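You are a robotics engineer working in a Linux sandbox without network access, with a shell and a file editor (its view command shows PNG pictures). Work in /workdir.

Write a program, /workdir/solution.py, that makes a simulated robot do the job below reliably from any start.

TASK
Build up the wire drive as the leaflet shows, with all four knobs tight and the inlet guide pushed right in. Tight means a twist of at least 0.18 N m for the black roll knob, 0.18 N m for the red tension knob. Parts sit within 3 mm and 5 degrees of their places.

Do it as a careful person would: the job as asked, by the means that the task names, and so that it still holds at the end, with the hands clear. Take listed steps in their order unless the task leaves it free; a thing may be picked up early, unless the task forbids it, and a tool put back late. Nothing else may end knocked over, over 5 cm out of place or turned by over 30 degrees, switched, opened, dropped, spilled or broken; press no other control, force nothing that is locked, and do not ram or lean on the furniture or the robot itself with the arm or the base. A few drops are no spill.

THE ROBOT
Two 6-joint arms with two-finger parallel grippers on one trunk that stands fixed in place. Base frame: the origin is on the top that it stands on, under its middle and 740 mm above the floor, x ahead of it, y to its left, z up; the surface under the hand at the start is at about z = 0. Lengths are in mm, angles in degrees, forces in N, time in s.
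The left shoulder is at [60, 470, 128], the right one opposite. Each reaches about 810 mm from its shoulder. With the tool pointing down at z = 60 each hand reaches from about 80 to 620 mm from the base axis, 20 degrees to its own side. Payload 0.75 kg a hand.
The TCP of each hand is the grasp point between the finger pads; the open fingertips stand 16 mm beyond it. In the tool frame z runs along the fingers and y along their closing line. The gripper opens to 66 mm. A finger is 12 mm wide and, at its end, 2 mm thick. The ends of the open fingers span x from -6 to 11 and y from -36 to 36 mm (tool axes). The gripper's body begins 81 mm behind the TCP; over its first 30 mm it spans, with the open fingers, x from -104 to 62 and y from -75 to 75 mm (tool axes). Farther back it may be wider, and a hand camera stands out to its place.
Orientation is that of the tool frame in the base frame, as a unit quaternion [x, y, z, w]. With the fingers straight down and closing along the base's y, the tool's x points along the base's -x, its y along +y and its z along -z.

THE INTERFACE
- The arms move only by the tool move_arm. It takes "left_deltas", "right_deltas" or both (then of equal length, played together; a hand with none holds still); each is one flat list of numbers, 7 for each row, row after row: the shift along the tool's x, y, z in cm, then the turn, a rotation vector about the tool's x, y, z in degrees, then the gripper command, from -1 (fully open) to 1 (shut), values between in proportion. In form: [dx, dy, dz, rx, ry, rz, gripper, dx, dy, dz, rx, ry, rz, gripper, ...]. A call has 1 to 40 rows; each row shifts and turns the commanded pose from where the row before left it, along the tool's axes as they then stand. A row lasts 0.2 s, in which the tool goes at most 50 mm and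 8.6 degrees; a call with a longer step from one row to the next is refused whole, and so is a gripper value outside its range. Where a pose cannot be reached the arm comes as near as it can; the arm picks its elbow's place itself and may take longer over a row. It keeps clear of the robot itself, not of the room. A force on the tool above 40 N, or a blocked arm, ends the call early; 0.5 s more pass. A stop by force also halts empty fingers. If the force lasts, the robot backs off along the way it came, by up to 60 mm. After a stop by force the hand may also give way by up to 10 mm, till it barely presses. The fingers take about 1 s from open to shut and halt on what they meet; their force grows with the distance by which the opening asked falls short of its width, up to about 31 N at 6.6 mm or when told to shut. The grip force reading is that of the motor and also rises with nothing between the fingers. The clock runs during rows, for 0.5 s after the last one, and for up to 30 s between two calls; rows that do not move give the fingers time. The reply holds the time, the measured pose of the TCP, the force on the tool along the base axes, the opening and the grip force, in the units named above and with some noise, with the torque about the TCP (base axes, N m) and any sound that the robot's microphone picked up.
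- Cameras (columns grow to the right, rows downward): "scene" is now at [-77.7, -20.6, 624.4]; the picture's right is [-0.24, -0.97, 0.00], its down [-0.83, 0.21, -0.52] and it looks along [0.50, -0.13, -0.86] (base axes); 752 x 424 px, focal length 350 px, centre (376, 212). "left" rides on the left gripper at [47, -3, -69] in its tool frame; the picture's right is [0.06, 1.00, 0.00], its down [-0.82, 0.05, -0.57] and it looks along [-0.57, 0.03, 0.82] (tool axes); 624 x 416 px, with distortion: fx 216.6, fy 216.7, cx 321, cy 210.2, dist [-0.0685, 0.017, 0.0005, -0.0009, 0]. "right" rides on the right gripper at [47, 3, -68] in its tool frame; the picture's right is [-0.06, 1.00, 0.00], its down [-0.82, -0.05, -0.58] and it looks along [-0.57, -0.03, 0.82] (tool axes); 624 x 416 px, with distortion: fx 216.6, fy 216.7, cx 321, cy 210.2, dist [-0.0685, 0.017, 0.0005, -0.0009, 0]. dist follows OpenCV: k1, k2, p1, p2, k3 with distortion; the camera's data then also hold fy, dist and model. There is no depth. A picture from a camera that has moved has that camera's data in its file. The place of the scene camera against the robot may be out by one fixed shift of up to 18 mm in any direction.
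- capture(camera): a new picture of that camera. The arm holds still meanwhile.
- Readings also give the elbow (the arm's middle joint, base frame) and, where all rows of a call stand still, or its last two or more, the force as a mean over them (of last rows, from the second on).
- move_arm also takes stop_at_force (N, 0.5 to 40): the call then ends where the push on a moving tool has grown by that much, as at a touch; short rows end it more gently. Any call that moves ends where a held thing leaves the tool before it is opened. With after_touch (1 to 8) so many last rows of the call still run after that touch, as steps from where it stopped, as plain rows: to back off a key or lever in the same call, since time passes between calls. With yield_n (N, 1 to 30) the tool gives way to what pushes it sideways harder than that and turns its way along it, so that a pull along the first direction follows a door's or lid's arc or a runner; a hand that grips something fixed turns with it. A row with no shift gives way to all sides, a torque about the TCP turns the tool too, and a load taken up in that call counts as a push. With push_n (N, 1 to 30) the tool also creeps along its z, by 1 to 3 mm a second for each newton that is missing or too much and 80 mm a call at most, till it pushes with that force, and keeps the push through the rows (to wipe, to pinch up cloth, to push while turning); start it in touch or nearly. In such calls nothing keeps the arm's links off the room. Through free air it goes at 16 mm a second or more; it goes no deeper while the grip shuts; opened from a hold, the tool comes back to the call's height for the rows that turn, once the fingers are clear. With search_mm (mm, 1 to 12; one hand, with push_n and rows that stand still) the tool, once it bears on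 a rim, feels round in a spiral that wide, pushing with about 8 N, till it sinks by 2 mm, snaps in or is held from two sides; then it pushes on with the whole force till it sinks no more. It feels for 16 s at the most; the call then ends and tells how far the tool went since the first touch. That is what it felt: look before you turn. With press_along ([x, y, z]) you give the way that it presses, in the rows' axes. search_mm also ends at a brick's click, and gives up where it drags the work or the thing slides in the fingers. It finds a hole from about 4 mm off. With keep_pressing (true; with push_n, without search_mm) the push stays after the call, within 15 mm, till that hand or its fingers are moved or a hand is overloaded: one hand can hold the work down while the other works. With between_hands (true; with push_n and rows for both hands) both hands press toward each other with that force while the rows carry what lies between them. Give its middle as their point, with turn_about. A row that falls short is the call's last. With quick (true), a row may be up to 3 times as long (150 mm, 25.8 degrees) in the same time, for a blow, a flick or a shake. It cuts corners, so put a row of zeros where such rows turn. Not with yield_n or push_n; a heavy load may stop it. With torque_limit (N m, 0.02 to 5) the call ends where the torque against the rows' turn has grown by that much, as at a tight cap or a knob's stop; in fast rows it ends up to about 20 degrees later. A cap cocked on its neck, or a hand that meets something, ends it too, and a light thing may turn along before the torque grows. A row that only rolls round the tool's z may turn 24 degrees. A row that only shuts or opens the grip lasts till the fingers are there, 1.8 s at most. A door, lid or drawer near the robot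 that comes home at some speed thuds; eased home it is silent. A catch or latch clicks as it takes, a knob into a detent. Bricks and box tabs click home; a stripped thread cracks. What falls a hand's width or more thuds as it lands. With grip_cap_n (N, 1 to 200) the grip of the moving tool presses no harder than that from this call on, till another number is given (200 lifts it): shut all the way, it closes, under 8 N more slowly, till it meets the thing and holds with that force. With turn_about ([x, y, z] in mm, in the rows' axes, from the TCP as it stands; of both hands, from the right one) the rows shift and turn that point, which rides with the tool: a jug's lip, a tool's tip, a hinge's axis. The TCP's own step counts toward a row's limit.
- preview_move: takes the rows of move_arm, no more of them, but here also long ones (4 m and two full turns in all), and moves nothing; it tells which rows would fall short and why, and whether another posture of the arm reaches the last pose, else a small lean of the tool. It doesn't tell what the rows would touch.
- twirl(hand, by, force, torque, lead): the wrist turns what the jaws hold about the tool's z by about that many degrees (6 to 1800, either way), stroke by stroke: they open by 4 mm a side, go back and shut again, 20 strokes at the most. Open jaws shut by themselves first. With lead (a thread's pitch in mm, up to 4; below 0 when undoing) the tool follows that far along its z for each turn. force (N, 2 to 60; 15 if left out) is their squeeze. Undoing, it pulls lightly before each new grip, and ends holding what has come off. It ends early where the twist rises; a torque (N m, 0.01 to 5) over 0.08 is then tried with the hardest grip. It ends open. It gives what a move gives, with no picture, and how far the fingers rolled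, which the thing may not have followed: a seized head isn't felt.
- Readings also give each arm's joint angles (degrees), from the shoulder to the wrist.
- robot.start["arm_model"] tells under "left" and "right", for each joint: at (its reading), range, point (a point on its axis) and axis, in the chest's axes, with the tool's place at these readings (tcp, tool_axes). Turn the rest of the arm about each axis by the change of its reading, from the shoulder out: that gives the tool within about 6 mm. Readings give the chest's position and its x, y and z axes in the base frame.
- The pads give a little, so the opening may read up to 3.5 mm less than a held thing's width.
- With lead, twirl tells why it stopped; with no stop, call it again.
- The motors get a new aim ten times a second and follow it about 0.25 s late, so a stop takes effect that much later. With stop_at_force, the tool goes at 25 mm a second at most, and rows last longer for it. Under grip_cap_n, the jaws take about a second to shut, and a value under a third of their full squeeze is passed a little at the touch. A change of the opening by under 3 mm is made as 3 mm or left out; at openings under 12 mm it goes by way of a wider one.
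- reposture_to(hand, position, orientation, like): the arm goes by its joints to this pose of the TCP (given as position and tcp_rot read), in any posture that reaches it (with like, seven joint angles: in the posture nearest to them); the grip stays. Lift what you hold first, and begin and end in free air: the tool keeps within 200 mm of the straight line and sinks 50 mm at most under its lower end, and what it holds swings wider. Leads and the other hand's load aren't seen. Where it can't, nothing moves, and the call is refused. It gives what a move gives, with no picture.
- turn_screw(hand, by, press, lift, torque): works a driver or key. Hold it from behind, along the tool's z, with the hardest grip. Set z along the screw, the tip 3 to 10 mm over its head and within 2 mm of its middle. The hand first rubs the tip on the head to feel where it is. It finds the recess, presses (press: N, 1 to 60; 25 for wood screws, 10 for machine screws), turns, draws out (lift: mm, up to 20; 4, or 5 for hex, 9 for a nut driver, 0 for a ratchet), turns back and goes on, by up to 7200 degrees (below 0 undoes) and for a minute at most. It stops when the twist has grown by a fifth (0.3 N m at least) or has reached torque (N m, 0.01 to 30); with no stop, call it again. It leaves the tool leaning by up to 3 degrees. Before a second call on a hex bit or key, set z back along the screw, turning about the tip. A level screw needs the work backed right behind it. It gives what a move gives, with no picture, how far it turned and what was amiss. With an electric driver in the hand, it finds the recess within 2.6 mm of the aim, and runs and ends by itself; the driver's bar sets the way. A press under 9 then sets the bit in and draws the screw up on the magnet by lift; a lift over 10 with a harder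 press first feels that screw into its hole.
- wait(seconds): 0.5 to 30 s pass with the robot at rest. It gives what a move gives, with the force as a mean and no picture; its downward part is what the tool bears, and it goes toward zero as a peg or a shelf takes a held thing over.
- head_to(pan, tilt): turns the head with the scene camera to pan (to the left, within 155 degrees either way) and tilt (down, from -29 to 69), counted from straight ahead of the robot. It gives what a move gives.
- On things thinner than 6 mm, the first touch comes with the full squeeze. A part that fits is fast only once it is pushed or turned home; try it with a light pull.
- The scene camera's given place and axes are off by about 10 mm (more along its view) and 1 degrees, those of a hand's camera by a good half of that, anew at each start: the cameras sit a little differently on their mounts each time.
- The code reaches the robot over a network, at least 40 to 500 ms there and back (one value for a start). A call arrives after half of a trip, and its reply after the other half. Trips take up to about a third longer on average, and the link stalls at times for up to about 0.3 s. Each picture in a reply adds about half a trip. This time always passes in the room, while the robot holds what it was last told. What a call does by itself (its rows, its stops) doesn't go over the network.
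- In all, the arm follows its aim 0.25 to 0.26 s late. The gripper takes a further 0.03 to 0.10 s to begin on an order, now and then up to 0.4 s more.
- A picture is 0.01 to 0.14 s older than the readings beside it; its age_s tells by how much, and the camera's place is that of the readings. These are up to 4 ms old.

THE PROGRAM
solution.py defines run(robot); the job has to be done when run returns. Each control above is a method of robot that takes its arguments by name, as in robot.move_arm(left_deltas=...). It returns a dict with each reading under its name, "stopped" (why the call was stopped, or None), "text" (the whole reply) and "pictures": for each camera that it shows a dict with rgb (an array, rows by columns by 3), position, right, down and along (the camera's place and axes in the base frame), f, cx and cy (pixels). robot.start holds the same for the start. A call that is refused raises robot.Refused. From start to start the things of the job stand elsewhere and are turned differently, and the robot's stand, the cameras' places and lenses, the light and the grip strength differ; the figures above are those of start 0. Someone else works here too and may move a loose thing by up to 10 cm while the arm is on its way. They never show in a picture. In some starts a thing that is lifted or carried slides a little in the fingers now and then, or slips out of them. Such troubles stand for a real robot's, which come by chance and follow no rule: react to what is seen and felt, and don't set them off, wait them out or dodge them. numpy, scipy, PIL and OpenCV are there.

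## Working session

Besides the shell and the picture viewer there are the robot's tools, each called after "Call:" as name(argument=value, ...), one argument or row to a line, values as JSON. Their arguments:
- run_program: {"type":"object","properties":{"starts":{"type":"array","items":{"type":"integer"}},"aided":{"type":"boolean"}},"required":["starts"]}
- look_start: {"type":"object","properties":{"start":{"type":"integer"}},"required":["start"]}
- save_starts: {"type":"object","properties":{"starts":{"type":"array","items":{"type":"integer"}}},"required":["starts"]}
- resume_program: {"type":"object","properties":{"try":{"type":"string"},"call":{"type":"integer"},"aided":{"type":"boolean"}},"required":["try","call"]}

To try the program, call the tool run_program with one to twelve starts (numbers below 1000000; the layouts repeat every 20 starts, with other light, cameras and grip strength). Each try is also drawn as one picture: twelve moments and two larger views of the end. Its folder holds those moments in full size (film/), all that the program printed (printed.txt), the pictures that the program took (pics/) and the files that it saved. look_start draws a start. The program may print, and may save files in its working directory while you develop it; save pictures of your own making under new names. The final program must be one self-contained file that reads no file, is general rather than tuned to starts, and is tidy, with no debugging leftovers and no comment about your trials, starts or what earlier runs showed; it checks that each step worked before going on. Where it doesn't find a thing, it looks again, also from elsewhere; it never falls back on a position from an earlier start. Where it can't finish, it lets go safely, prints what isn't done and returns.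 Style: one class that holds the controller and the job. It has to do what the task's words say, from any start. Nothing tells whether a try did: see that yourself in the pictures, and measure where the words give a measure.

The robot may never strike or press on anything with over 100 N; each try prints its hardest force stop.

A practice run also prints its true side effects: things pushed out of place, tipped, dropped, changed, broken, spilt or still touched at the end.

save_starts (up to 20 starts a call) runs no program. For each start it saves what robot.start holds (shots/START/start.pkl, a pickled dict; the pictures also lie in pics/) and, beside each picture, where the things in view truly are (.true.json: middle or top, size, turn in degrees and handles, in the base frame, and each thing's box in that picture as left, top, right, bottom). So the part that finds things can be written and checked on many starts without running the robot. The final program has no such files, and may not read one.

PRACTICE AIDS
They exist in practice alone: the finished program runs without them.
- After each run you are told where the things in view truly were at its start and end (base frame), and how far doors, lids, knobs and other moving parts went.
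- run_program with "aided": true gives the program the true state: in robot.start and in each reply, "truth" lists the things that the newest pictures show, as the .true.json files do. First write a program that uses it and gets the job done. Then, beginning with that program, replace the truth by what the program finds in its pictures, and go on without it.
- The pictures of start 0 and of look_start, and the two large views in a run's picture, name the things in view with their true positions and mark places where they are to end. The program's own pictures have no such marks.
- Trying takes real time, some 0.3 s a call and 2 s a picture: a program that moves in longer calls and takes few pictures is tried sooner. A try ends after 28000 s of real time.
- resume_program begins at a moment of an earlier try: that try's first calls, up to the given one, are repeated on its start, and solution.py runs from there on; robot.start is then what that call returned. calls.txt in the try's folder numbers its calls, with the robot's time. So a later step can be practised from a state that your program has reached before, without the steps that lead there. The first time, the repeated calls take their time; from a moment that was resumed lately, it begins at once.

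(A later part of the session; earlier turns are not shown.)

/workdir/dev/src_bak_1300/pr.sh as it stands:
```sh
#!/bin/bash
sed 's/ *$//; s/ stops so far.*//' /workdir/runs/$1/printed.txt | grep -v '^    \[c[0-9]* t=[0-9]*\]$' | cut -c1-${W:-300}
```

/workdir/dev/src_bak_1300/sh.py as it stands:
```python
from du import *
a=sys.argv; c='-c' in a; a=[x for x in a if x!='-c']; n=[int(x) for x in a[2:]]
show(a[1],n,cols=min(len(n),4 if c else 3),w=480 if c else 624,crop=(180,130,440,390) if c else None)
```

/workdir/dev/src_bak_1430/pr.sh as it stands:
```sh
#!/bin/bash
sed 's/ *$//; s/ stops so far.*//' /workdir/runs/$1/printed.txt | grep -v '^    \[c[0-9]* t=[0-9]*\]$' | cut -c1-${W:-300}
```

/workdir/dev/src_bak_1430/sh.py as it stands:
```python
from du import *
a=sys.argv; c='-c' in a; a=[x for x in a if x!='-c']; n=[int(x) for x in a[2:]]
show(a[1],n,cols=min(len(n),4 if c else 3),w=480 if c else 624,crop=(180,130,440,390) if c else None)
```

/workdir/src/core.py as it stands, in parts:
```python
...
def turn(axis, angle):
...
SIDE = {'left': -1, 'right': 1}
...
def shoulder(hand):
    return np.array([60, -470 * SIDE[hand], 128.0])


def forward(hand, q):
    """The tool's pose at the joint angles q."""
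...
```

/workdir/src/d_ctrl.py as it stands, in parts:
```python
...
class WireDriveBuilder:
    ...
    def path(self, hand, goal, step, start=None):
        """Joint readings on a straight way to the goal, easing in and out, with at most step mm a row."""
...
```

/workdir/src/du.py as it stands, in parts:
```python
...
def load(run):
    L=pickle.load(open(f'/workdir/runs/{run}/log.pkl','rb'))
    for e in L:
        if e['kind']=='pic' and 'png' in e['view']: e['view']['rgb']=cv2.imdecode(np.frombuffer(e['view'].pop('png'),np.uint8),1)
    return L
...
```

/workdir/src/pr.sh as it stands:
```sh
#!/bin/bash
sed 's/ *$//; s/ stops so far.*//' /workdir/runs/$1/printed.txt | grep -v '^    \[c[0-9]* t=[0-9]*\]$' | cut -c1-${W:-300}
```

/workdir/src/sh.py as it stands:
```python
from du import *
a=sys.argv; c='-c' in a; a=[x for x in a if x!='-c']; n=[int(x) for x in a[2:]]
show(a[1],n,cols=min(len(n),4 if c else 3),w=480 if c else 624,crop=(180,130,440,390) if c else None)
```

View /workdir/v/a.png

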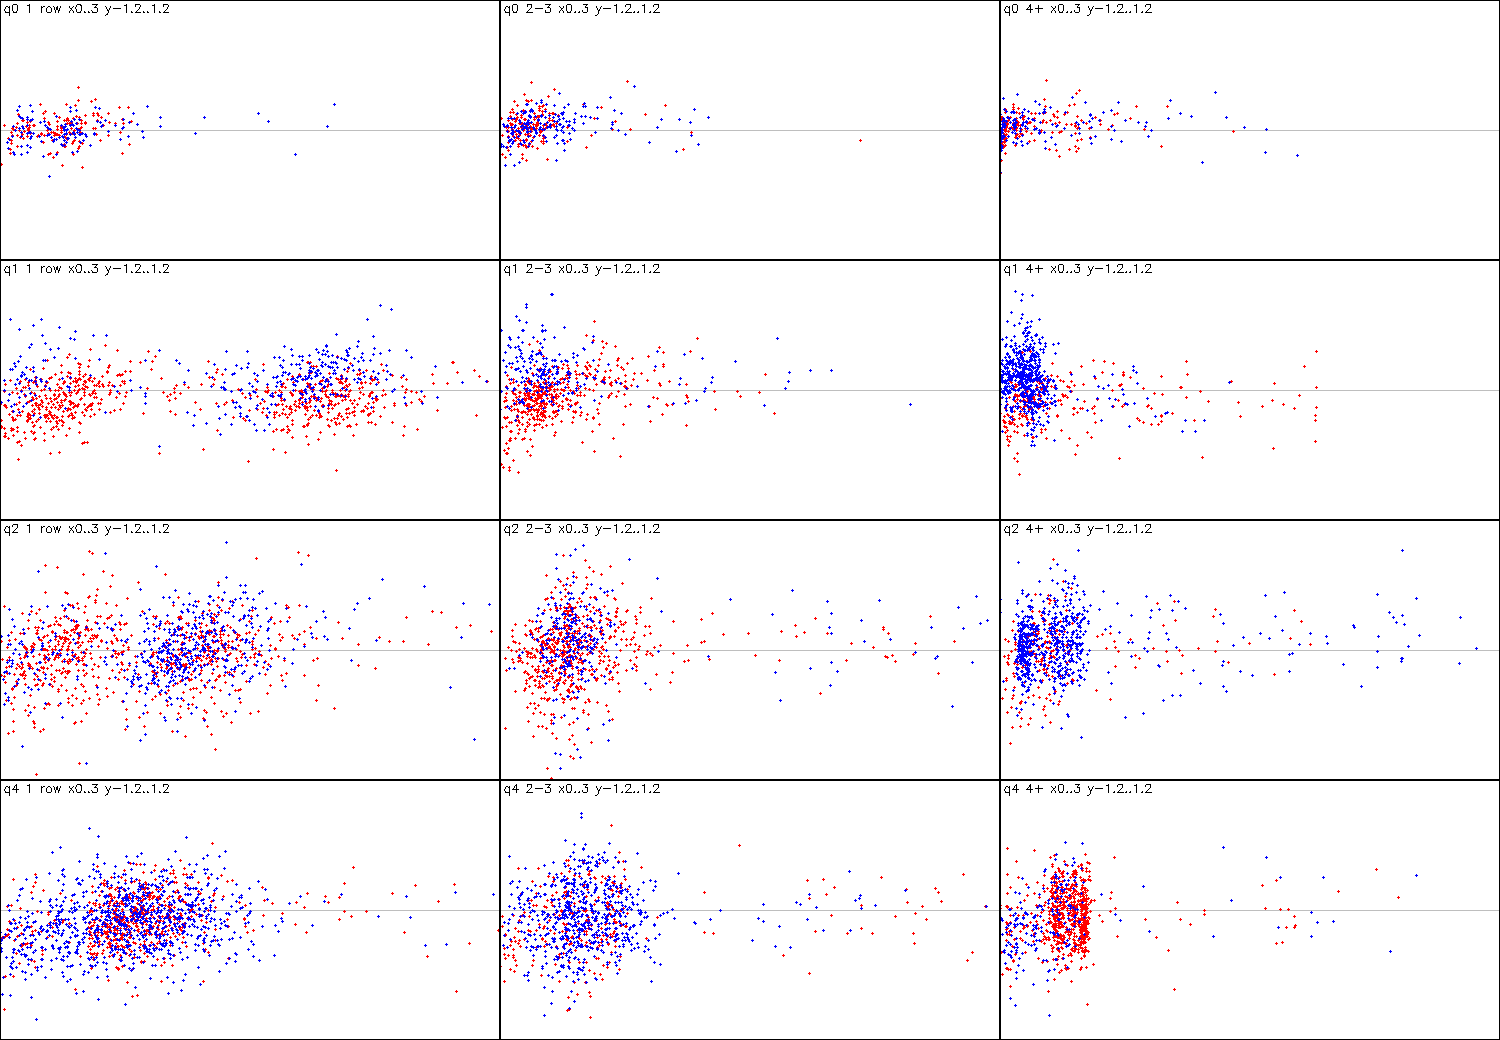

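```bash
cd /workdir/src; python - <<'E'
from du import *
runs,S=pickle.load(open('/tmp/S.pkl','rb'))
R=[]
for s in S:
    mv=np.abs(np.diff(s['qs'],axis=0)).max(1)>1e-3
    res=np.full(6,np.nan); sg=np.zeros(6)
    if mv.any() and np.abs(s['F'][:3]).max()<12:
        reach=np.hypot(*(forward(s['h'],s['q'])[:2,3]-shoulder(s['h'])[:2]))
        f=np.array([0.1, 0.15 + 0.0013 * reach, 0.38, 0.2, 0.25, 0.18]); sag=np.array([0,f[1]+.2,.45,0,0,0])
        dq=np.diff(s['qs'],axis=0)[mv]; sg=np.sign(dq[-1]); ok=(np.sign(dq[-3:])==sg).all(0)&(sg*(s['jr']-s['jr0'])>.15)
        res=np.where(ok,s['qs'][-1]-s['q']+sag-sg*f,np.nan)
    R.append((res,sg))
for lagn in (1,2,3,5,8):
  for j in (0,1,2,4):
    P=np.array([(R[i][0][j],R[i+lagn][0][j],R[i][1][j]*R[i+lagn][1][j]) for i in range(len(S)-lagn) if S[i]['chain']==S[i+lagn]['chain'] and S[i]['run']==S[i+lagn]['run'] and S[i]['h']==S[i+lagn]['h']])
    P=P[np.isfinite(P).all(1)]
    print('lag',lagn,'q',j,[('same' if g>0 else 'rev',int((P[:,2]==g).sum()),np.corrcoef(P[P[:,2]==g,:2].T)[0,1].round(2),P[P[:,2]==g,0].std().round(2),np.std(P[P[:,2]==g,0]-P[P[:,2]==g,1]).round(2)) for g in (1,-1)])
# cartesian residual
X=[]
for s,(res,sg) in zip(S,R):
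    if np.isfinite(res[[0,1,2,4]]).all():
        r=np.nan_to_num(res); T=forward(s['h'],s['q']); U=forward(s['h'],s['q']+r); Z=turn('z',-SIDE[s['h']]*s['q'][0])[:3,:3]
        X.append(np.r_[Z@(U-T)[:3,3],r[1]+r[2]+r[4],r[[1,2,4]],s['q'][2]])
X=np.array(X); print(len(X),X.mean(0),X.std(0)); print(np.corrcoef(X[:,:7].T))
for lo,hi in ((0,50),(50,70),(70,100),(100,160)):
    m=(X[:,7]>lo)&(X[:,7]<=hi); print(lo,hi,m.sum(),X[m].mean(0),X[m].std(0))
E
```

```text
lag 1 q 0 [('same', 223, 0.3, 0.15, 0.16), ('rev', 307, 0.44, 0.13, 0.14)]
lag 1 q 1 [('same', 880, 0.57, 0.21, 0.19), ('rev', 804, 0.63, 0.22, 0.18)]
lag 1 q 2 [('same', 1086, 0.51, 0.3, 0.31), ('rev', 1082, 0.39, 0.33, 0.37)]
lag 1 q 4 [('same', 1187, 0.38, 0.26, 0.31), ('rev', 1288, 0.19, 0.3, 0.37)]
lag 2 q 0 [('same', 145, 0.32, 0.13, 0.15), ('rev', 308, 0.21, 0.13, 0.16)]
lag 2 q 1 [('same', 613, 0.45, 0.2, 0.22), ('rev', 862, 0.46, 0.22, 0.23)]
lag 2 q 2 [('same', 799, 0.35, 0.31, 0.38), ('rev', 1070, 0.34, 0.31, 0.36)]
lag 2 q 4 [('same', 1043, 0.23, 0.28, 0.35), ('rev', 1090, 0.15, 0.27, 0.38)]
lag 3 q 0 [('same', 223, 0.36, 0.13, 0.14), ('rev', 152, 0.09, 0.14, 0.18)]
lag 3 q 1 [('same', 555, 0.41, 0.22, 0.24), ('rev', 673, 0.42, 0.22, 0.24)]
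lag 3 q 2 [('same', 734, 0.32, 0.33, 0.39), ('rev', 800, 0.24, 0.3, 0.38)]
lag 3 q 4 [('same', 810, 0.34, 0.3, 0.34), ('rev', 930, 0.0, 0.27, 0.4)]
lag 5 q 0 [('same', 146, 0.14, 0.15, 0.17), ('rev', 200, 0.27, 0.13, 0.15)]
lag 5 q 1 [('same', 560, 0.2, 0.21, 0.27), ('rev', 625, 0.26, 0.21, 0.26)]
lag 5 q 2 [('same', 665, 0.22, 0.28, 0.41), ('rev', 783, 0.18, 0.29, 0.38)]
lag 5 q 4 [('same', 769, 0.25, 0.27, 0.36), ('rev', 838, 0.07, 0.25, 0.36)]
lag 8 q 0 [('same', 112, 0.18, 0.13, 0.16), ('rev', 101, 0.26, 0.13, 0.15)]
lag 8 q 1 [('same', 439, 0.2, 0.22, 0.3), ('rev', 442, 0.13, 0.2, 0.28)]
lag 8 q 2 [('same', 560, 0.14, 0.26, 0.41), ('rev', 573, 0.11, 0.28, 0.43)]
lag 8 q 4 [('same', 685, 0.2, 0.26, 0.36), ('rev', 615, 0.02, 0.24, 0.39)]
1193 [ 0.09 -0.07  0.97 -0.09 -0.08 -0.03  0.01 93.76] [ 0.92  0.83  1.61  0.29  0.22  0.3   0.28 28.19]
[[ 1.   -0.05  0.47 -0.62  0.05 -0.56 -0.07]
 [-0.05  1.   -0.04  0.06  0.02  0.    0.04]
 [ 0.47 -0.04  1.   -0.7  -0.61 -0.34  0.13]
 [-0.62  0.06 -0.7   1.    0.67 -0.04  0.55]
 [ 0.05  0.02 -0.61  0.67  1.   -0.5   0.45]
 [-0.56  0.   -0.34 -0.04 -0.5   1.   -0.73]
 [-0.07  0.04  0.13  0.55  0.45 -0.73  1.  ]]
0 50 72 [ 0.42 -0.02  3.41 -0.41 -0.33 -0.   -0.08 39.39] [0.73 0.91 2.12 0.27 0.35 0.7  0.48 7.43]
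50 70 238 [ 0.28 -0.    2.21 -0.22 -0.17 -0.11  0.06 62.41] [0.72 0.86 1.32 0.21 0.19 0.34 0.28 5.55]
70 100 336 [ 0.27 -0.09  1.07 -0.13 -0.09 -0.05  0.01 86.85] [0.87 0.82 1.11 0.24 0.17 0.26 0.27 8.11]
100 160 547 [ -0.14  -0.09   0.06   0.03   0.01   0.01   0.01 118.79] [ 0.98  0.81  1.11  0.27  0.18  0.19  0.24 14.13]
```

```bash
cd /workdir/src; for r in 123 128 129 137; do echo "=== $r"; W=190 ./pr.sh 021_start$r | grep -B12 -A7 SETBACK; done
```

```text
=== 123
  #103 at grasp [ 0.9  -0.05  1.34 -0.12  0.23  0.01]
  #103 stroke roll 165 [0.8, 1.6, 4.6] 25.8 21.4 drift 1.2
  #104 seated 1.1 share 0.68
  #104 at grasp [-0.64  0.53  1.91 -0.21 -0.16 -0.19]
    [c524 t=980] row 19 (right hand): the torque grew by the amount asked
  #104 stroke roll 77 [-1.4, -1.7, -0.4] 25.5 20.8 drift 2.0
  #104   twist 0.19 roll 78 drift 0.1
  #104   twist 0.22 roll 82 drift 0.1
  #104   twist 0.21 roll 86 drift 0.6
  #104   twist 0.20 roll 90 drift 1.3
  #104   twist 0.12 roll 95 drift 2.3
red knob: the fingers slipped on the knob
  #104 SETBACK
  #105 seated 0.3 share 0.71
  #106 seated 1.2 share 0.68
  #106 at grasp [ 0.35 -0.15  0.38 -0.12  0.24 -0.08]
    [c552 t=1028] row 2 (right hand): the torque grew by the amount asked
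  #106 stroke roll -157 [-5.8, -7.9, -0.1] 25.5 20.5 drift 0.7
  #106   twist 0.20 roll -157 drift 0.1
  #106   twist 0.32 roll -153 drift 0.4
--
  #117   twist 0.26 roll 63 drift 0.4
  #117   twist 0.26 roll 67 drift 0.6
  #117   twist 0.26 roll 72 drift 1.7
  #118 seated -0.0 share 0.69
  #118 at grasp [ 0.6  -0.58 -0.19  0.29  0.11  0.07]
    [c640 t=1195] row 3 (right hand): the torque grew by the amount asked
  #118 stroke roll -150 [0.8, 1.0, 0.5] 25.5 20.9 drift 1.7
  #118   twist 0.22 roll -149 drift 0.1
  #118   twist 0.26 roll -145 drift 0.2
  #118   twist 0.18 roll -141 drift 0.6
  #118   twist 0.11 roll -136 drift 1.8
red knob: the fingers slipped on the knob
  #118 SETBACK
  #119 seated 0.5 share 0.68
  #120 seated 0.1 share 0.69
  #120 at grasp [ 0.71 -0.25 -0.6   0.05  0.15 -0.04]
    [c670 t=1230] row 3 (right hand): the torque grew by the amount asked
  #120 stroke roll -149 [-0.2, 0.7, 0.4] 25.5 21.2 drift 1.4
  #120   twist 0.21 roll -148 drift 0.0
  #120   twist 0.27 roll -145 drift 0.1
=== 128
    [c487 t=891] row 2 (right hand): SANK the right: [-2.3, -3.5, -6.1]
  #85 held pressure arm share 0.89 [ 0.53 -0.12  0.99  0.2  -8.62 -1.11] w 23.8
  #85 pressed [-0.05  0.5  24.9  10.88 -2.16  0.77] [4.3, 7.2, 6.1]
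  #86 held pressure arm share 0.92 [ 0.04  0.02 -0.48  0.11  1.33  0.02] w 23.8
  #87 held pressure arm share 0.89 [ 0.21  0.04 -0.21 -0.04  0.15  0.07] w 23.8
  #87 lined [-0.81 -0.64 30.13 -0.35  0.33  0.02] 1.0
  #87 lined [ 0.59  0.38 32.48  0.39 -0.26  0.23] 0.7
    [c501 t=912] row 2 (right hand): SANK the right: [1.3, -0.3, -5.2]
  #88 held pressure arm share 0.92 [ 1.58 -0.07 -0.25  0.01 -7.84 -0.65] w 23.8
  #88 pressed [ 1.73  1.42 30.05  9.32 -0.74  1.17] [5.6, 8.1, 7.0]
  #89 held pressure arm share 0.91 [ 0.02  0.03  0.11  0.08 -0.14  0.02] w 23.8
pressure arm: a pose is out of reach of the right arm
  #89 SETBACK
  #90 held pressure arm share 0.93 [-0.07 -0.05 -0.25  0.02  0.41  0.  ] w 23.8
  #90 set down [218.93  21.42   7.78  14.34  -0.49   0.73] [0.1, 1.3, 5.8]
  #91 loose [('pressure arm', array([219.5 ,  15.25,  -0.73]), -1, 0.65)]
  #91 plan right pressure arm cost 6.7 fit tilt 12 [218.96 -12.85  22.15] [382.65  18.62  71.2 ]
  #92 loose [('pressure arm', array([219.14,  15.27,  -0.38]), -1, 0.65)]
  #92 at grasp [-0.38 -0.18 -0.5  -0.05 -0.14  0.01]
  #93 held pressure arm share 0.97 [ 0.23  0.14  0.12  0.05 -0.    0.14] w 23.8
--
  #97 seated 0.6 share 0.80
  #97 == STEP pressure arm [ 44. -40.  50.] t=1004
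  #97 plan right pressure arm cost 7.4 fit tilt 0 [ 393.48 -263.49   19.8 ] [383.34 -57.9   69.82]
  #98 loose []
  #98 plan left pressure arm cost 8.3 fit tilt 12 [218.79 -12.54  22.1 ] [382.83  -5.2   71.21]
  #99 loose []
  #99 plan right pressure arm cost 9.4 fit tilt 0 [ 432.28 -127.53   20.79] [382.87  -8.7   69.82]
  #100 loose [('pressure arm', array([ 426.42, -103.24,   -1.56]), -160, 0.6)]
  #100 at grasp [ 0.18 -0.52  0.24  0.1   0.18 -0.1 ]
  #101 held pressure arm share 0.84 [-0.85 -0.01  0.62  0.24 -0.27 -0.08] w 23.8
  #102 held pressure arm share 0.33 [-4.03  0.15  1.76  0.1  16.4   0.6 ] w 23.8
pressure arm: it does not show how the part sits in the fingers
  #102 SETBACK
  #103 held pressure arm share 0.36 [-3.62  0.06  4.94  0.23 15.43 -0.08] w 23.8
  #103 set down [ 187.52  -13.29   -0.5     0.14    0.5  -134.91] [0.4, -0.9, 9.6]
  #104 loose [('pressure arm', array([186.88, -13.53,  -0.71]), -135, 0.61)]
  #104 plan right pressure arm cost 7.0 fit tilt 0 [ 434.7  -126.21   19.76] [383.34 -57.9   69.82]
  #105 loose []
  #105 plan left pressure arm cost 7.4 fit tilt 12 [206.87 -33.28  22.17] [382.83  -5.2   71.21]
  #106 loose [('pressure arm', array([187.11, -15.37,  -1.25]), -135, 0.56)]
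=== 129
    [c436 t=817] row 18 (right hand): the torque grew by the amount asked
  #84 stroke roll 61 [2.8, 5.7, 3.1] 28.1 33.0 drift 1.1
  #84   twist 0.19 roll 62 drift 0.1
  #84   twist 0.25 roll 66 drift 0.1
  #84   twist 0.30 roll 69 drift 0.1
  #84   twist 0.37 roll 73 drift 0.2
  #84 == STEP pressure arm [44. 40. 50.] t=829
  #84 plan right pressure arm cost 8.1 STAGE tilt 0 [174.58 -97.49  20.89] [218.77  31.4   21.5 ]
  #85 loose [('pressure arm', array([ 199.47, -118.15,   -0.1 ]), 52, 0.75)]
  #85 at grasp [-0.28  0.45 -0.18 -0.11 -0.17  0.08]
  #86 held pressure arm share 0.16 [-0.32  0.   -0.29  0.05  0.15  0.09] w 24.8
pressure arm: it does not show how the part sits in the fingers
  #86 SETBACK
    [c464 t=860] row 1 (right hand): the held thing left the tool
pressure arm: stopped in row 1 (right hand): the held thing left the tool; the commanded pose is now the measured one
  #86 SETBACK
  #87 survey set() [('pressur', 547.0, -240.0, 0.83), ('pressur', 200.0, -115.0, 0.82), ('pressur', 547.0, -240.0, 0.48), ('inlet g', 294.0, 206.0, 0.71), ('red kno', 163.0, -205.0, 0.71), (
  #87 plan right pressure arm cost 8.1 STAGE tilt 0 [175.32 -95.37  21.33] [218.77  31.4   21.5 ]
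  #88 loose [('pressure arm', array([ 197.46, -118.45,   -0.18]), 50, 0.76)]
  #88 at grasp [-0.65  0.05 -0.16  0.03 -0.21 -0.2 ]
  #89 held pressure arm share 0.75 [ 0.17  0.17  0.3  -0.22  0.19 -0.02] w 23.8
  #90 held pressure arm share 0.83 [ 0.03  0.01  0.13 -0.08  0.15 -0.01] w 23.8
  #90 set down [217.33  -2.5    0.31  -1.13   0.46  -0.29] [0.4, -2.4, 3.8]
=== 137
  #38 drive right share 0.77 wide 0.81 [-0.03  0.23  0.03  0.16  0.05  0.06]
  #38 lined [ 0.36  0.54 32.91  0.1  -0.16  0.17] 0.6
    [c171 t=335] row 2 (right hand): SANK the right: [0.5, -1.5, -23.3]
  #39 held gear share 0.64 [ 0.08  0.05 -0.22  0.14 -0.25 -0.17] w 21.3
  #39 pressed [-0.46 -0.07  1.05  0.31 -0.9   0.62] [-0.2, 0.1, -0.9]
  #40 seated 1.0 share 0.62
  #40 == STEP feed roll [-20.5  40.   63. ] t=344
  #40 plan right feed roll cost 1.8 fit tilt 12 [ 144.55 -159.75   20.27] [315.71 -61.28  82.59]
  #41 loose [('feed roll', array([ 147.93, -160.62,    0.18]), 0, 0.9)]
  #41 at grasp [ 0.44 -0.23 -0.25 -0.29  0.12  0.22]
    [c191 t=363] row 8 (right hand): the held thing left the tool
feed roll: the part is not in the fingers
  #42 SETBACK
  #43 survey set() [('pressur', 381.0, -396.0, 0.89), ('pressur', 481.0, -47.0, 0.72), ('inlet g', 323.0, 98.0, 0.86), ('red kno', 147.0, -297.0, 0.77), ('red kno', 196.0, -278.0, 0.77), ('p
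  #43 plan right feed roll cost 1.8 fit tilt 12 [ 145.26 -161.67   20.26] [315.71 -61.28  82.59]
  #44 loose [('feed roll', array([ 148.78, -162.48,    0.14]), 0, 0.89)]
  #44 at grasp [-0.28 -0.79  0.52  0.24  0.02 -0.78]
  #45 held feed roll share 0.92 [-0.02  0.19  0.14  0.11 -1.1  -0.04] w 38.9
  #46 held feed roll share 0.80 [ 0.04 -0.01 -0.17 -0.19 -0.13  0.08] w 38.9
  #47 held feed roll share 0.81 [ 0.02 -0.04 -0.1   0.04  0.12 -0.02] w 38.9
--
  #87 held pressure arm share 0.75 [ 0.17 -0.04 -0.3  -0.03  0.36  0.05] w 23.8
  #87 pressed [ 0.16 -0.62  0.64  0.1   0.31  0.26] [0.9, 2.0, 1.7]
  #88 seated 1.2 share 0.78
  #88 == STEP pressure arm [ 44. -40.  50.] t=911
  #88 plan right pressure arm cost 6.5 fit tilt 0 [448.96 -54.58  20.8 ] [ 380.59 -109.5    70.64]
  #89 loose []
  #89 plan right pressure arm cost 10.1 STAGE tilt 0 [ 415.38 -384.54   30.18] [208.43   8.43  30.5 ]
  #90 loose [('pressure arm', array([ 387.  , -395.76,   -1.41]), -160, 0.87)]
  #90 at grasp [-0.52 -0.57  0.71  0.21 -0.19 -0.13]
  #91 held pressure arm share 0.87 [ 0.41  0.1   0.21  0.53 -2.05  0.61] w 29.4
    [c502 t=958] row 31 (right hand): the held thing left the tool
pressure arm: stopped in row 31 (right hand): the held thing left the tool; the commanded pose is now the measured one
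  #91 SETBACK
  #91 plan right pressure arm cost 4.6 fit tilt 0 [ 376.19 -366.23   20.26] [ 380.59 -109.5    70.64]
  #92 loose []
  #93 survey set() [('pressur', 174.0, -10.0, 0.78), ('inlet g', 323.0, 98.0, 0.81), ('red kno', 195.0, -278.0, 0.77), ('red kno', 147.0, -297.0, 0.77)]
  #93 plan right pressure arm cost 3.3 fit tilt 0 [190.57 -36.42  21.47] [ 380.59 -109.5    70.64]
  #94 loose [('pressure arm', array([175.58, -10.83,   0.65]), -148, 0.88)]
  #94 at grasp [ 0.25  1.54 -0.99 -0.12 -0.22  0.1 ]
  #95 held pressure arm share 0.86 [ 0.58 -0.32  0.21 -0.48  0.07 -0.64] w 23.8
```

```bash
cd /workdir/src; for r in /workdir/runs/021*; do b=$(basename $r); echo "== $b"; ./pr.sh $b | grep -E "twist|== STEP (black|red)" | sed -E 's/.*twist (-?[0-9.]+).*drift (.*)/\1(\2)/; s/.*STEP (black|red).*/\n\1:/' | tr '\n' ' ' | sed 's/ \(black\|red\):/ | \1:/g'; echo; done; grep -h "stroke" /workdir/runs/021*/printed.txt | sed -E 's/.*drift (\S+).*/\1/' | sort -n | uniq -c | awk '{printf "%s:%s ",$2,$1}'
```

```text
== 021_start122

== 021_start123
 | black: 0.14(0.1) 0.18(0.1) 0.27(0.1) 0.31(0.1) 0.37(0.3)  | black: 0.21(0.1) 0.29(0.0) 0.32(0.0) 0.39(0.1)  | red: 0.19(0.1) 0.22(0.1) 0.21(0.6) 0.20(1.3) 0.12(2.3) 0.20(0.1) 0.32(0.4) 0.38(0.7)  | red: 0.22(0.2) 0.26(0.4) 0.26(0.6) 0.26(1.7) 0.22(0.1) 0.26(0.2) 0.18(0.6) 0.11(1.8) 0.21(0.0) 0.27(0.1) 0.25(0.4) 0.10(1.4) 
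== 021_start124
 | black: 0.09(0.2) 0.16(0.2) 0.21(0.2) 0.22(0.2) 0.27(0.2) 0.31(0.1) 0.38(0.2)  | black: 0.19(0.1) 0.24(0.1) 0.25(0.1) 0.20(0.6) 0.23(1.5) 0.23(0.0) 0.35(0.2)  | red: 0.21(0.1) 0.24(0.1) 0.32(0.1) 0.37(0.2)  | red: 0.21(0.0) 0.29(0.0) 0.35(0.1) 
== 021_start126
 | black: 0.23(0.1) 0.28(0.1) 0.34(0.1)  | black: 0.15(0.0) 0.20(0.0) 0.30(0.0) 0.34(0.1)  | red: 0.24(0.0) 0.28(0.1) 0.38(0.1)  | red: 0.13(0.0) 0.20(0.1) 0.24(0.2) 0.29(0.3) 0.28(0.3) 0.37(0.4) 
== 021_start127
 | black: 0.22(0.0) 0.22(0.0) 0.31(0.0) 0.37(0.2)  | black: 0.11(0.0) 0.24(0.1) 0.27(0.1) 0.38(0.1)  | red: 0.22(0.1) 0.23(0.2) 0.30(0.2) 0.24(0.8)  | red: 0.28(0.0) 0.34(0.1) 
== 021_start128
 | black: 0.13(0.1) 0.17(0.1) 0.21(0.2) 0.24(0.3) 0.25(0.3) 0.33(0.5)  | black: 0.29(0.1) 0.31(0.0) 0.38(0.2)  | red: 0.10(0.0) 0.14(0.1) 0.19(0.2) 0.21(0.2) 0.24(0.4) 0.31(0.8) 0.38(1.0)  | red: 0.17(0.1) 0.18(0.2) 0.23(0.2) 0.32(0.3) 0.36(0.5) 
== 021_start129
 | black: 0.23(0.0) 0.31(0.0) 0.36(0.1)  | black: 0.19(0.1) 0.25(0.1) 0.30(0.1) 0.37(0.2)  | red: 0.22(0.0) 0.26(0.0) 0.32(0.1) 0.40(0.2)  | red: 0.14(0.1) 0.23(0.2) 0.25(0.3) 0.27(0.6) 0.30(1.4) 
== 021_start131
 | black: 0.16(0.1) 0.26(0.1) 0.25(0.1) 0.38(0.2)  | black: 0.18(0.2) 0.25(0.3) 0.32(0.3) 0.34(0.3)  | red: 0.26(0.1) 0.36(0.6)  | red: 
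== 021_start132
 | black: 0.21(0.1) 0.25(0.1) 0.35(0.1)  | black: 0.20(0.0) 0.25(0.0) 0.28(0.1) 0.38(0.1)  | red: 0.17(0.0) 0.18(0.0) 0.30(0.0) 0.36(0.2)  | red: 0.17(0.1) 0.27(0.1) 0.31(0.1) 0.36(0.4) 
== 021_start136
 | black: 0.14(0.0) 0.20(0.1) 0.26(0.1) 0.26(0.1) 0.33(0.2)  | black: 0.23(0.0) 0.33(0.0)  | red: 0.25(0.1) 0.33(0.4)  | red: 0.16(0.1) 0.21(0.0) 0.26(0.1) 0.34(0.2) 
== 021_start137
 | black: 0.17(0.1) 0.18(0.1) 0.28(0.2) 0.26(0.2) 0.31(0.2) 0.37(0.2)  | black: 0.21(0.0) 0.21(0.0) 0.26(0.1) 0.35(0.2)  | red: 0.14(0.1) 0.17(0.1) 0.17(0.2) 0.24(0.2) 0.27(0.3) 0.28(0.1) 0.36(0.6)  | red: 0.26(0.1) 0.38(0.1) 
== 021_start138
 | black: 0.18(0.1) 0.18(0.1) 0.23(0.1) 0.26(0.3) 0.33(0.5)  | black: 0.13(0.0) 0.16(0.0) 0.20(0.1) 0.24(0.2) 0.32(0.2) 0.36(0.4)  | red: 0.21(0.1) 0.27(0.2) 0.33(0.5)  | red: 0.06(0.1) 0.14(0.1) 0.18(0.2) 0.15(0.4) 0.26(0.5) 0.28(0.5) 0.38(0.7) 
0.0:1 0.3:1 0.4:2 0.5:6 0.6:16 0.7:24 0.8:26 0.9:47 1.0:32 1.1:29 1.2:31 1.3:12 1.4:11 1.5:7 1.6:4 1.7:2 1.8:2 1.9:3 2.0:2 2.1:1 2.2:1 3.2:1 3.6:1 
```

```bash
cd /workdir/src; python - <<'E'
import pickle,os,json
for run in sorted(os.listdir('/workdir/runs')):
    p=f'/workdir/runs/{run}/log.pkl'
    if not os.path.exists(p) or run>'017': continue
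    try: L=pickle.load(open(p,'rb'))
    except Exception as x: print(run,x); continue
    T=[e['truth'] for e in L if isinstance(e,dict) and e.get('truth')]
    print(run,len(L),len(T))
    if T: last=T[-1]
print(json.dumps(last,default=str)[:2500])
E
python sh.py 021_start128 85 88 98 99 100 101 102 103 105; cp ../v/a.png ../v/b.png;  python sh.py 021_start137 89 90 92 93 94 41
```

```text
004_start0 90 0
005_start1 73 0
006_start0 121 0
007_start1 67 0
007_start17 57 0
007_start18 57 0
007_start3 63 0
008_start0 219 0
008_start1 228 0
009_start10 258 67
009_start13 251 65
012_start6 299 84
013_start6 4 0
014_start3 100 0
014_start6 45 0
015_start0 939 0
015_start1 339 0
015_start13 552 0
015_start3 633 0
016_start10 807 0
016_start14 824 0
016_start2 2759 0
016_start6 482 0
[{"name": "centre guide", "centre": [85.0, 68.0, 17.0], "size": [34.0, 16.0, 34.0], "yaw": 70.0, "tilt": 0, "foot_top_z": [0.0, 34.0]}, {"name": "inlet guide", "centre": [252.0, 130.0, 8.0], "size": [16.0, 18.0, 47.0], "yaw": -2.0, "tilt": 90, "foot_top_z": [-4.0, 20.0]}, {"name": "drive gear", "centre": [219.0, -10.0, 64.0], "size": [43.0, 43.0, 23.0], "yaw": 8.0, "tilt": 0, "foot_top_z": [52.0, 75.0]}, {"name": "blue feed roll", "centre": [220.0, -88.0, 57.0], "size": [40.0, 40.0, 14.0], "yaw": 85.0, "tilt": 0, "foot_top_z": [50.0, 64.0]}, {"name": "pressure arm", "centre": [269.0, -89.0, 64.0], "size": [68.0, 54.0, 28.0], "yaw": -90.0, "tilt": 0, "foot_top_z": [50.0, 78.0]}, {"name": "drive gear", "centre": [21.0, 114.0, 12.0], "size": [43.0, 43.0, 23.0], "yaw": -134.0, "tilt": 0, "foot_top_z": [0.0, 23.0]}, {"name": "blue feed roll", "centre": [334.0, 59.0, 7.0], "size": [40.0, 40.0, 14.0], "yaw": 36.0, "tilt": 0, "foot_top_z": [0.0, 14.0]}, {"name": "pressure arm", "centre": [438.0, -444.0, 14.0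], "size": [68.0, 54.0, 28.0], "yaw": 76.0, "tilt": 0, "foot_top_z": [0.0, 28.0]}, {"name": "black roll knob", "centre": [220.0, -90.0, 85.0], "size": [30.0, 30.0, 20.0], "yaw": 78.0, "tilt": 0, "foot_top_z": [75.0, 95.0]}, {"name": "red tension knob", "centre": [75.0, -139.0, 14.0], "size": [27.0, 27.0, 28.0], "yaw": -48.0, "tilt": 0, "foot_top_z": [0.0, 28.0]}, {"name": "black roll knob", "centre": [220.0, -10.0, 85.0], "size": [30.0, 30.0, 20.0], "yaw": 176.0, "tilt": 0, "foot_top_z": [75.0, 95.0]}, {"name": "red tension knob", "centre": [284.0, 13.0, 87.0], "size": [27.0, 27.0, 28.0], "yaw": 31.0, "tilt": 0, "foot_top_z": [73.0, 101.0]}]
```

View /workdir/v/b.png

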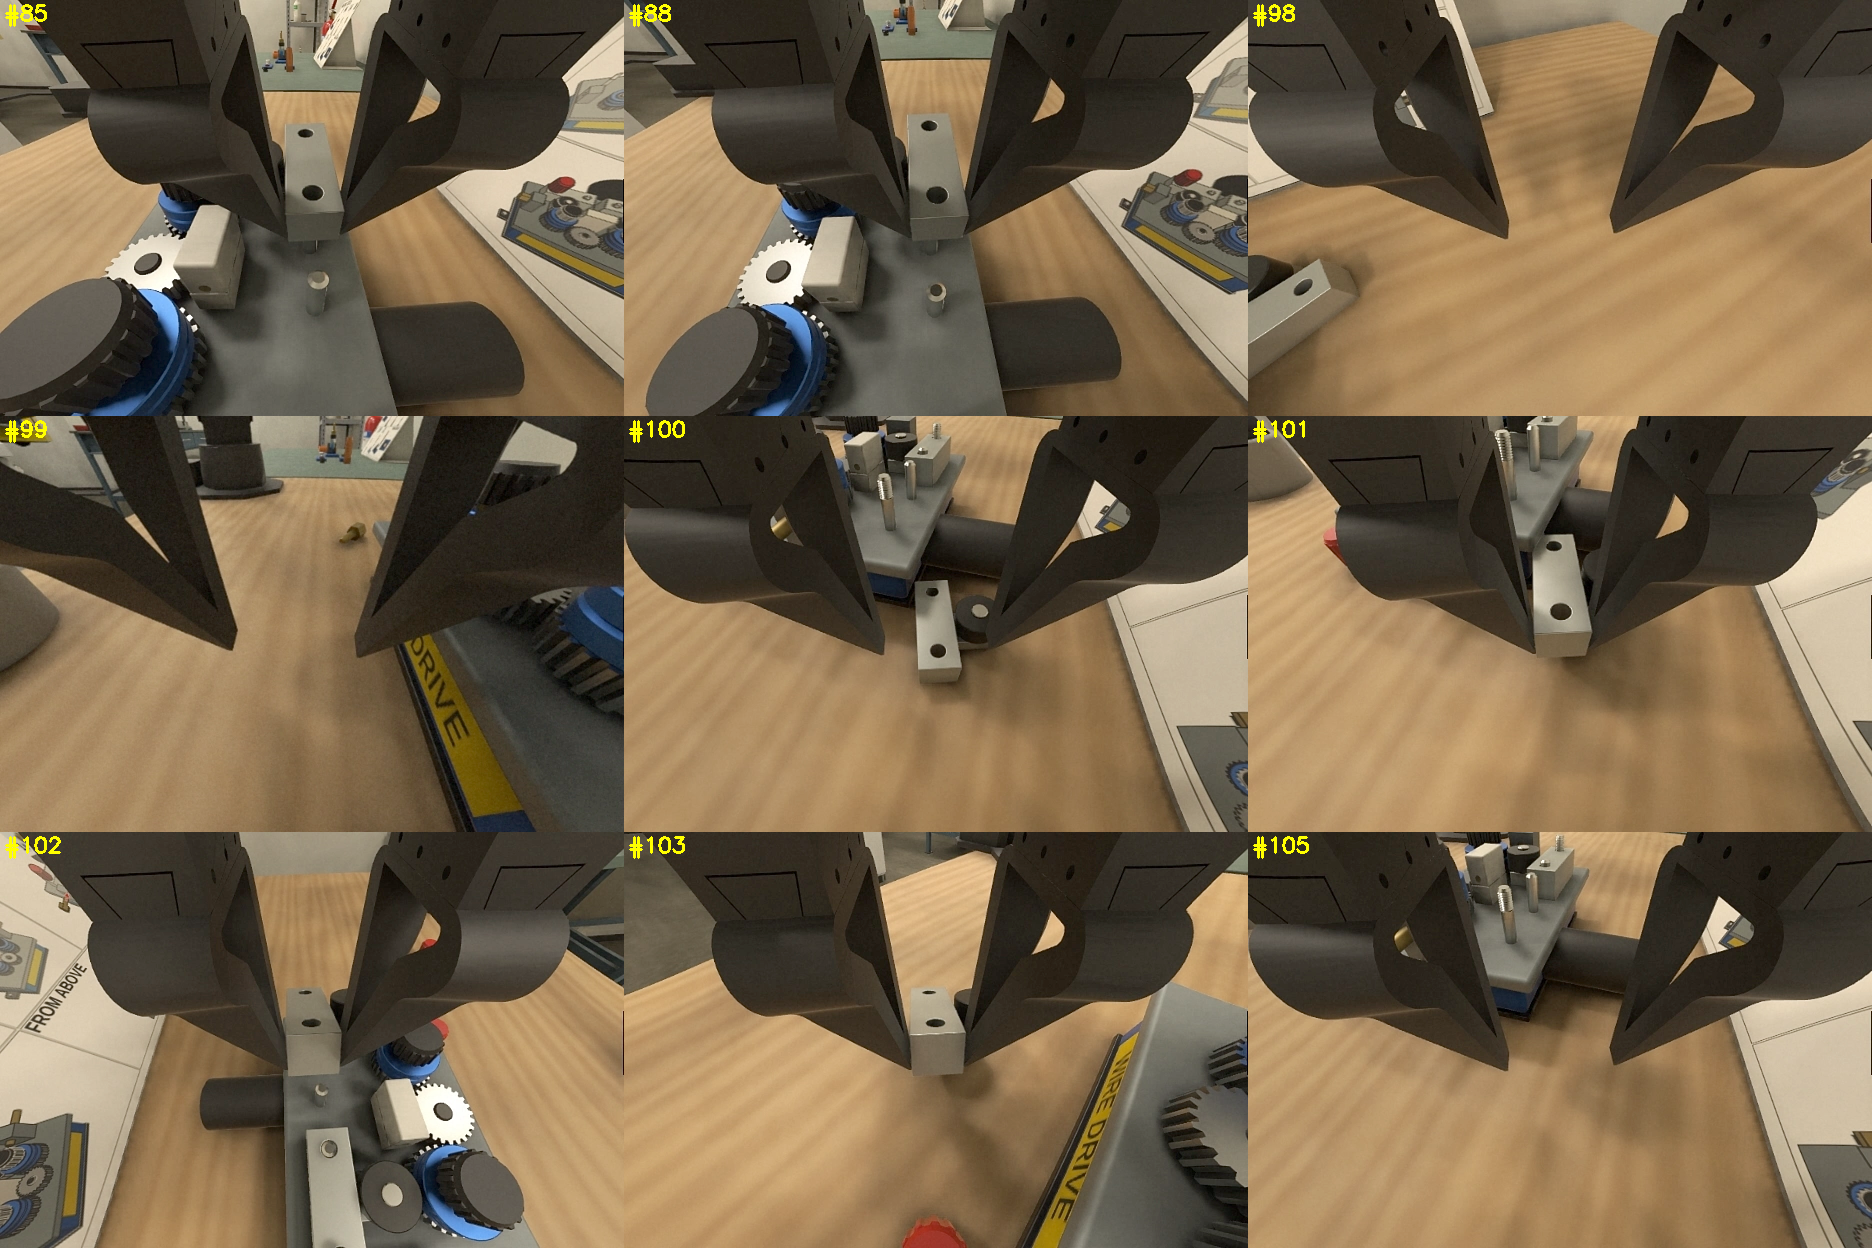

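View /workdir/v/a.png

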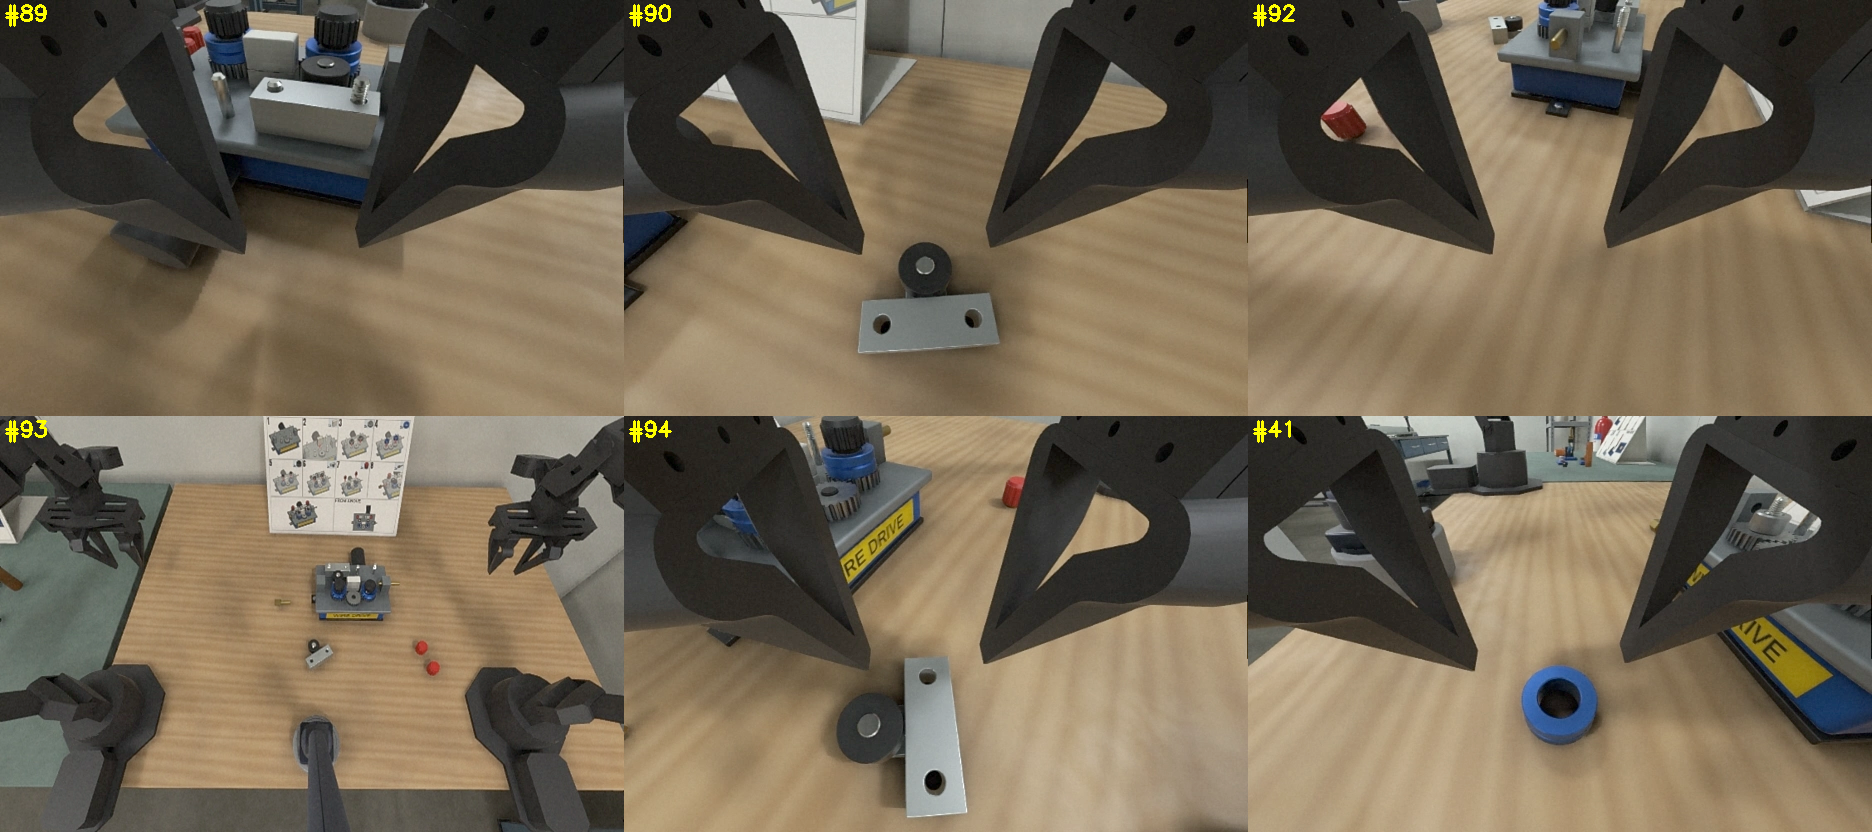

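```bash
cd /workdir/src; ls; wc -l a_geo.py b_models.py c_vision.py d_ctrl.py e_job.py dev.py; cat mk.sh; cat e6.py; cat ed.py
```

```text
a_geo.py
b_models.py
c_vision.py
col.py
core.py
d_ctrl.py
dev.py
du.py
e2.py
e3.py
e4.py
e5.py
e6.py
e_job.py
ed.py
er.py
lay.py
mk.sh
pm.py
pr.sh
res.py
rx.py
sh.py
t.py
t10.py
t11.py
t12.py
t13.py
t14.py
t2.py
t3.py
t4.py
t5.py
t6.py
t7.py
t8.py
t9.py
x1.txt
  260 a_geo.py
  149 b_models.py
  260 c_vision.py
  366 d_ctrl.py
  602 e_job.py
   59 dev.py
 1696 total
#!/bin/bash
cd /workdir/src
cat a_geo.py b_models.py c_vision.py d_ctrl.py e_job.py > core.py
( cat core.py dev.py $1 ) > ../solution.py
python -m py_compile ../solution.py
def experiment(b): b.build()
def sub(f,a,b,n=1):
    s=open(f).read(); assert s.count(a)==n,(f,a,s.count(a)); open(f,'w').write(s.replace(a,b))
def between(f,a,b,new):
    s=open(f).read(); i=s.index(a); j=s.index(b,i); open(f,'w').write(s[:i]+new+s[j:])
```

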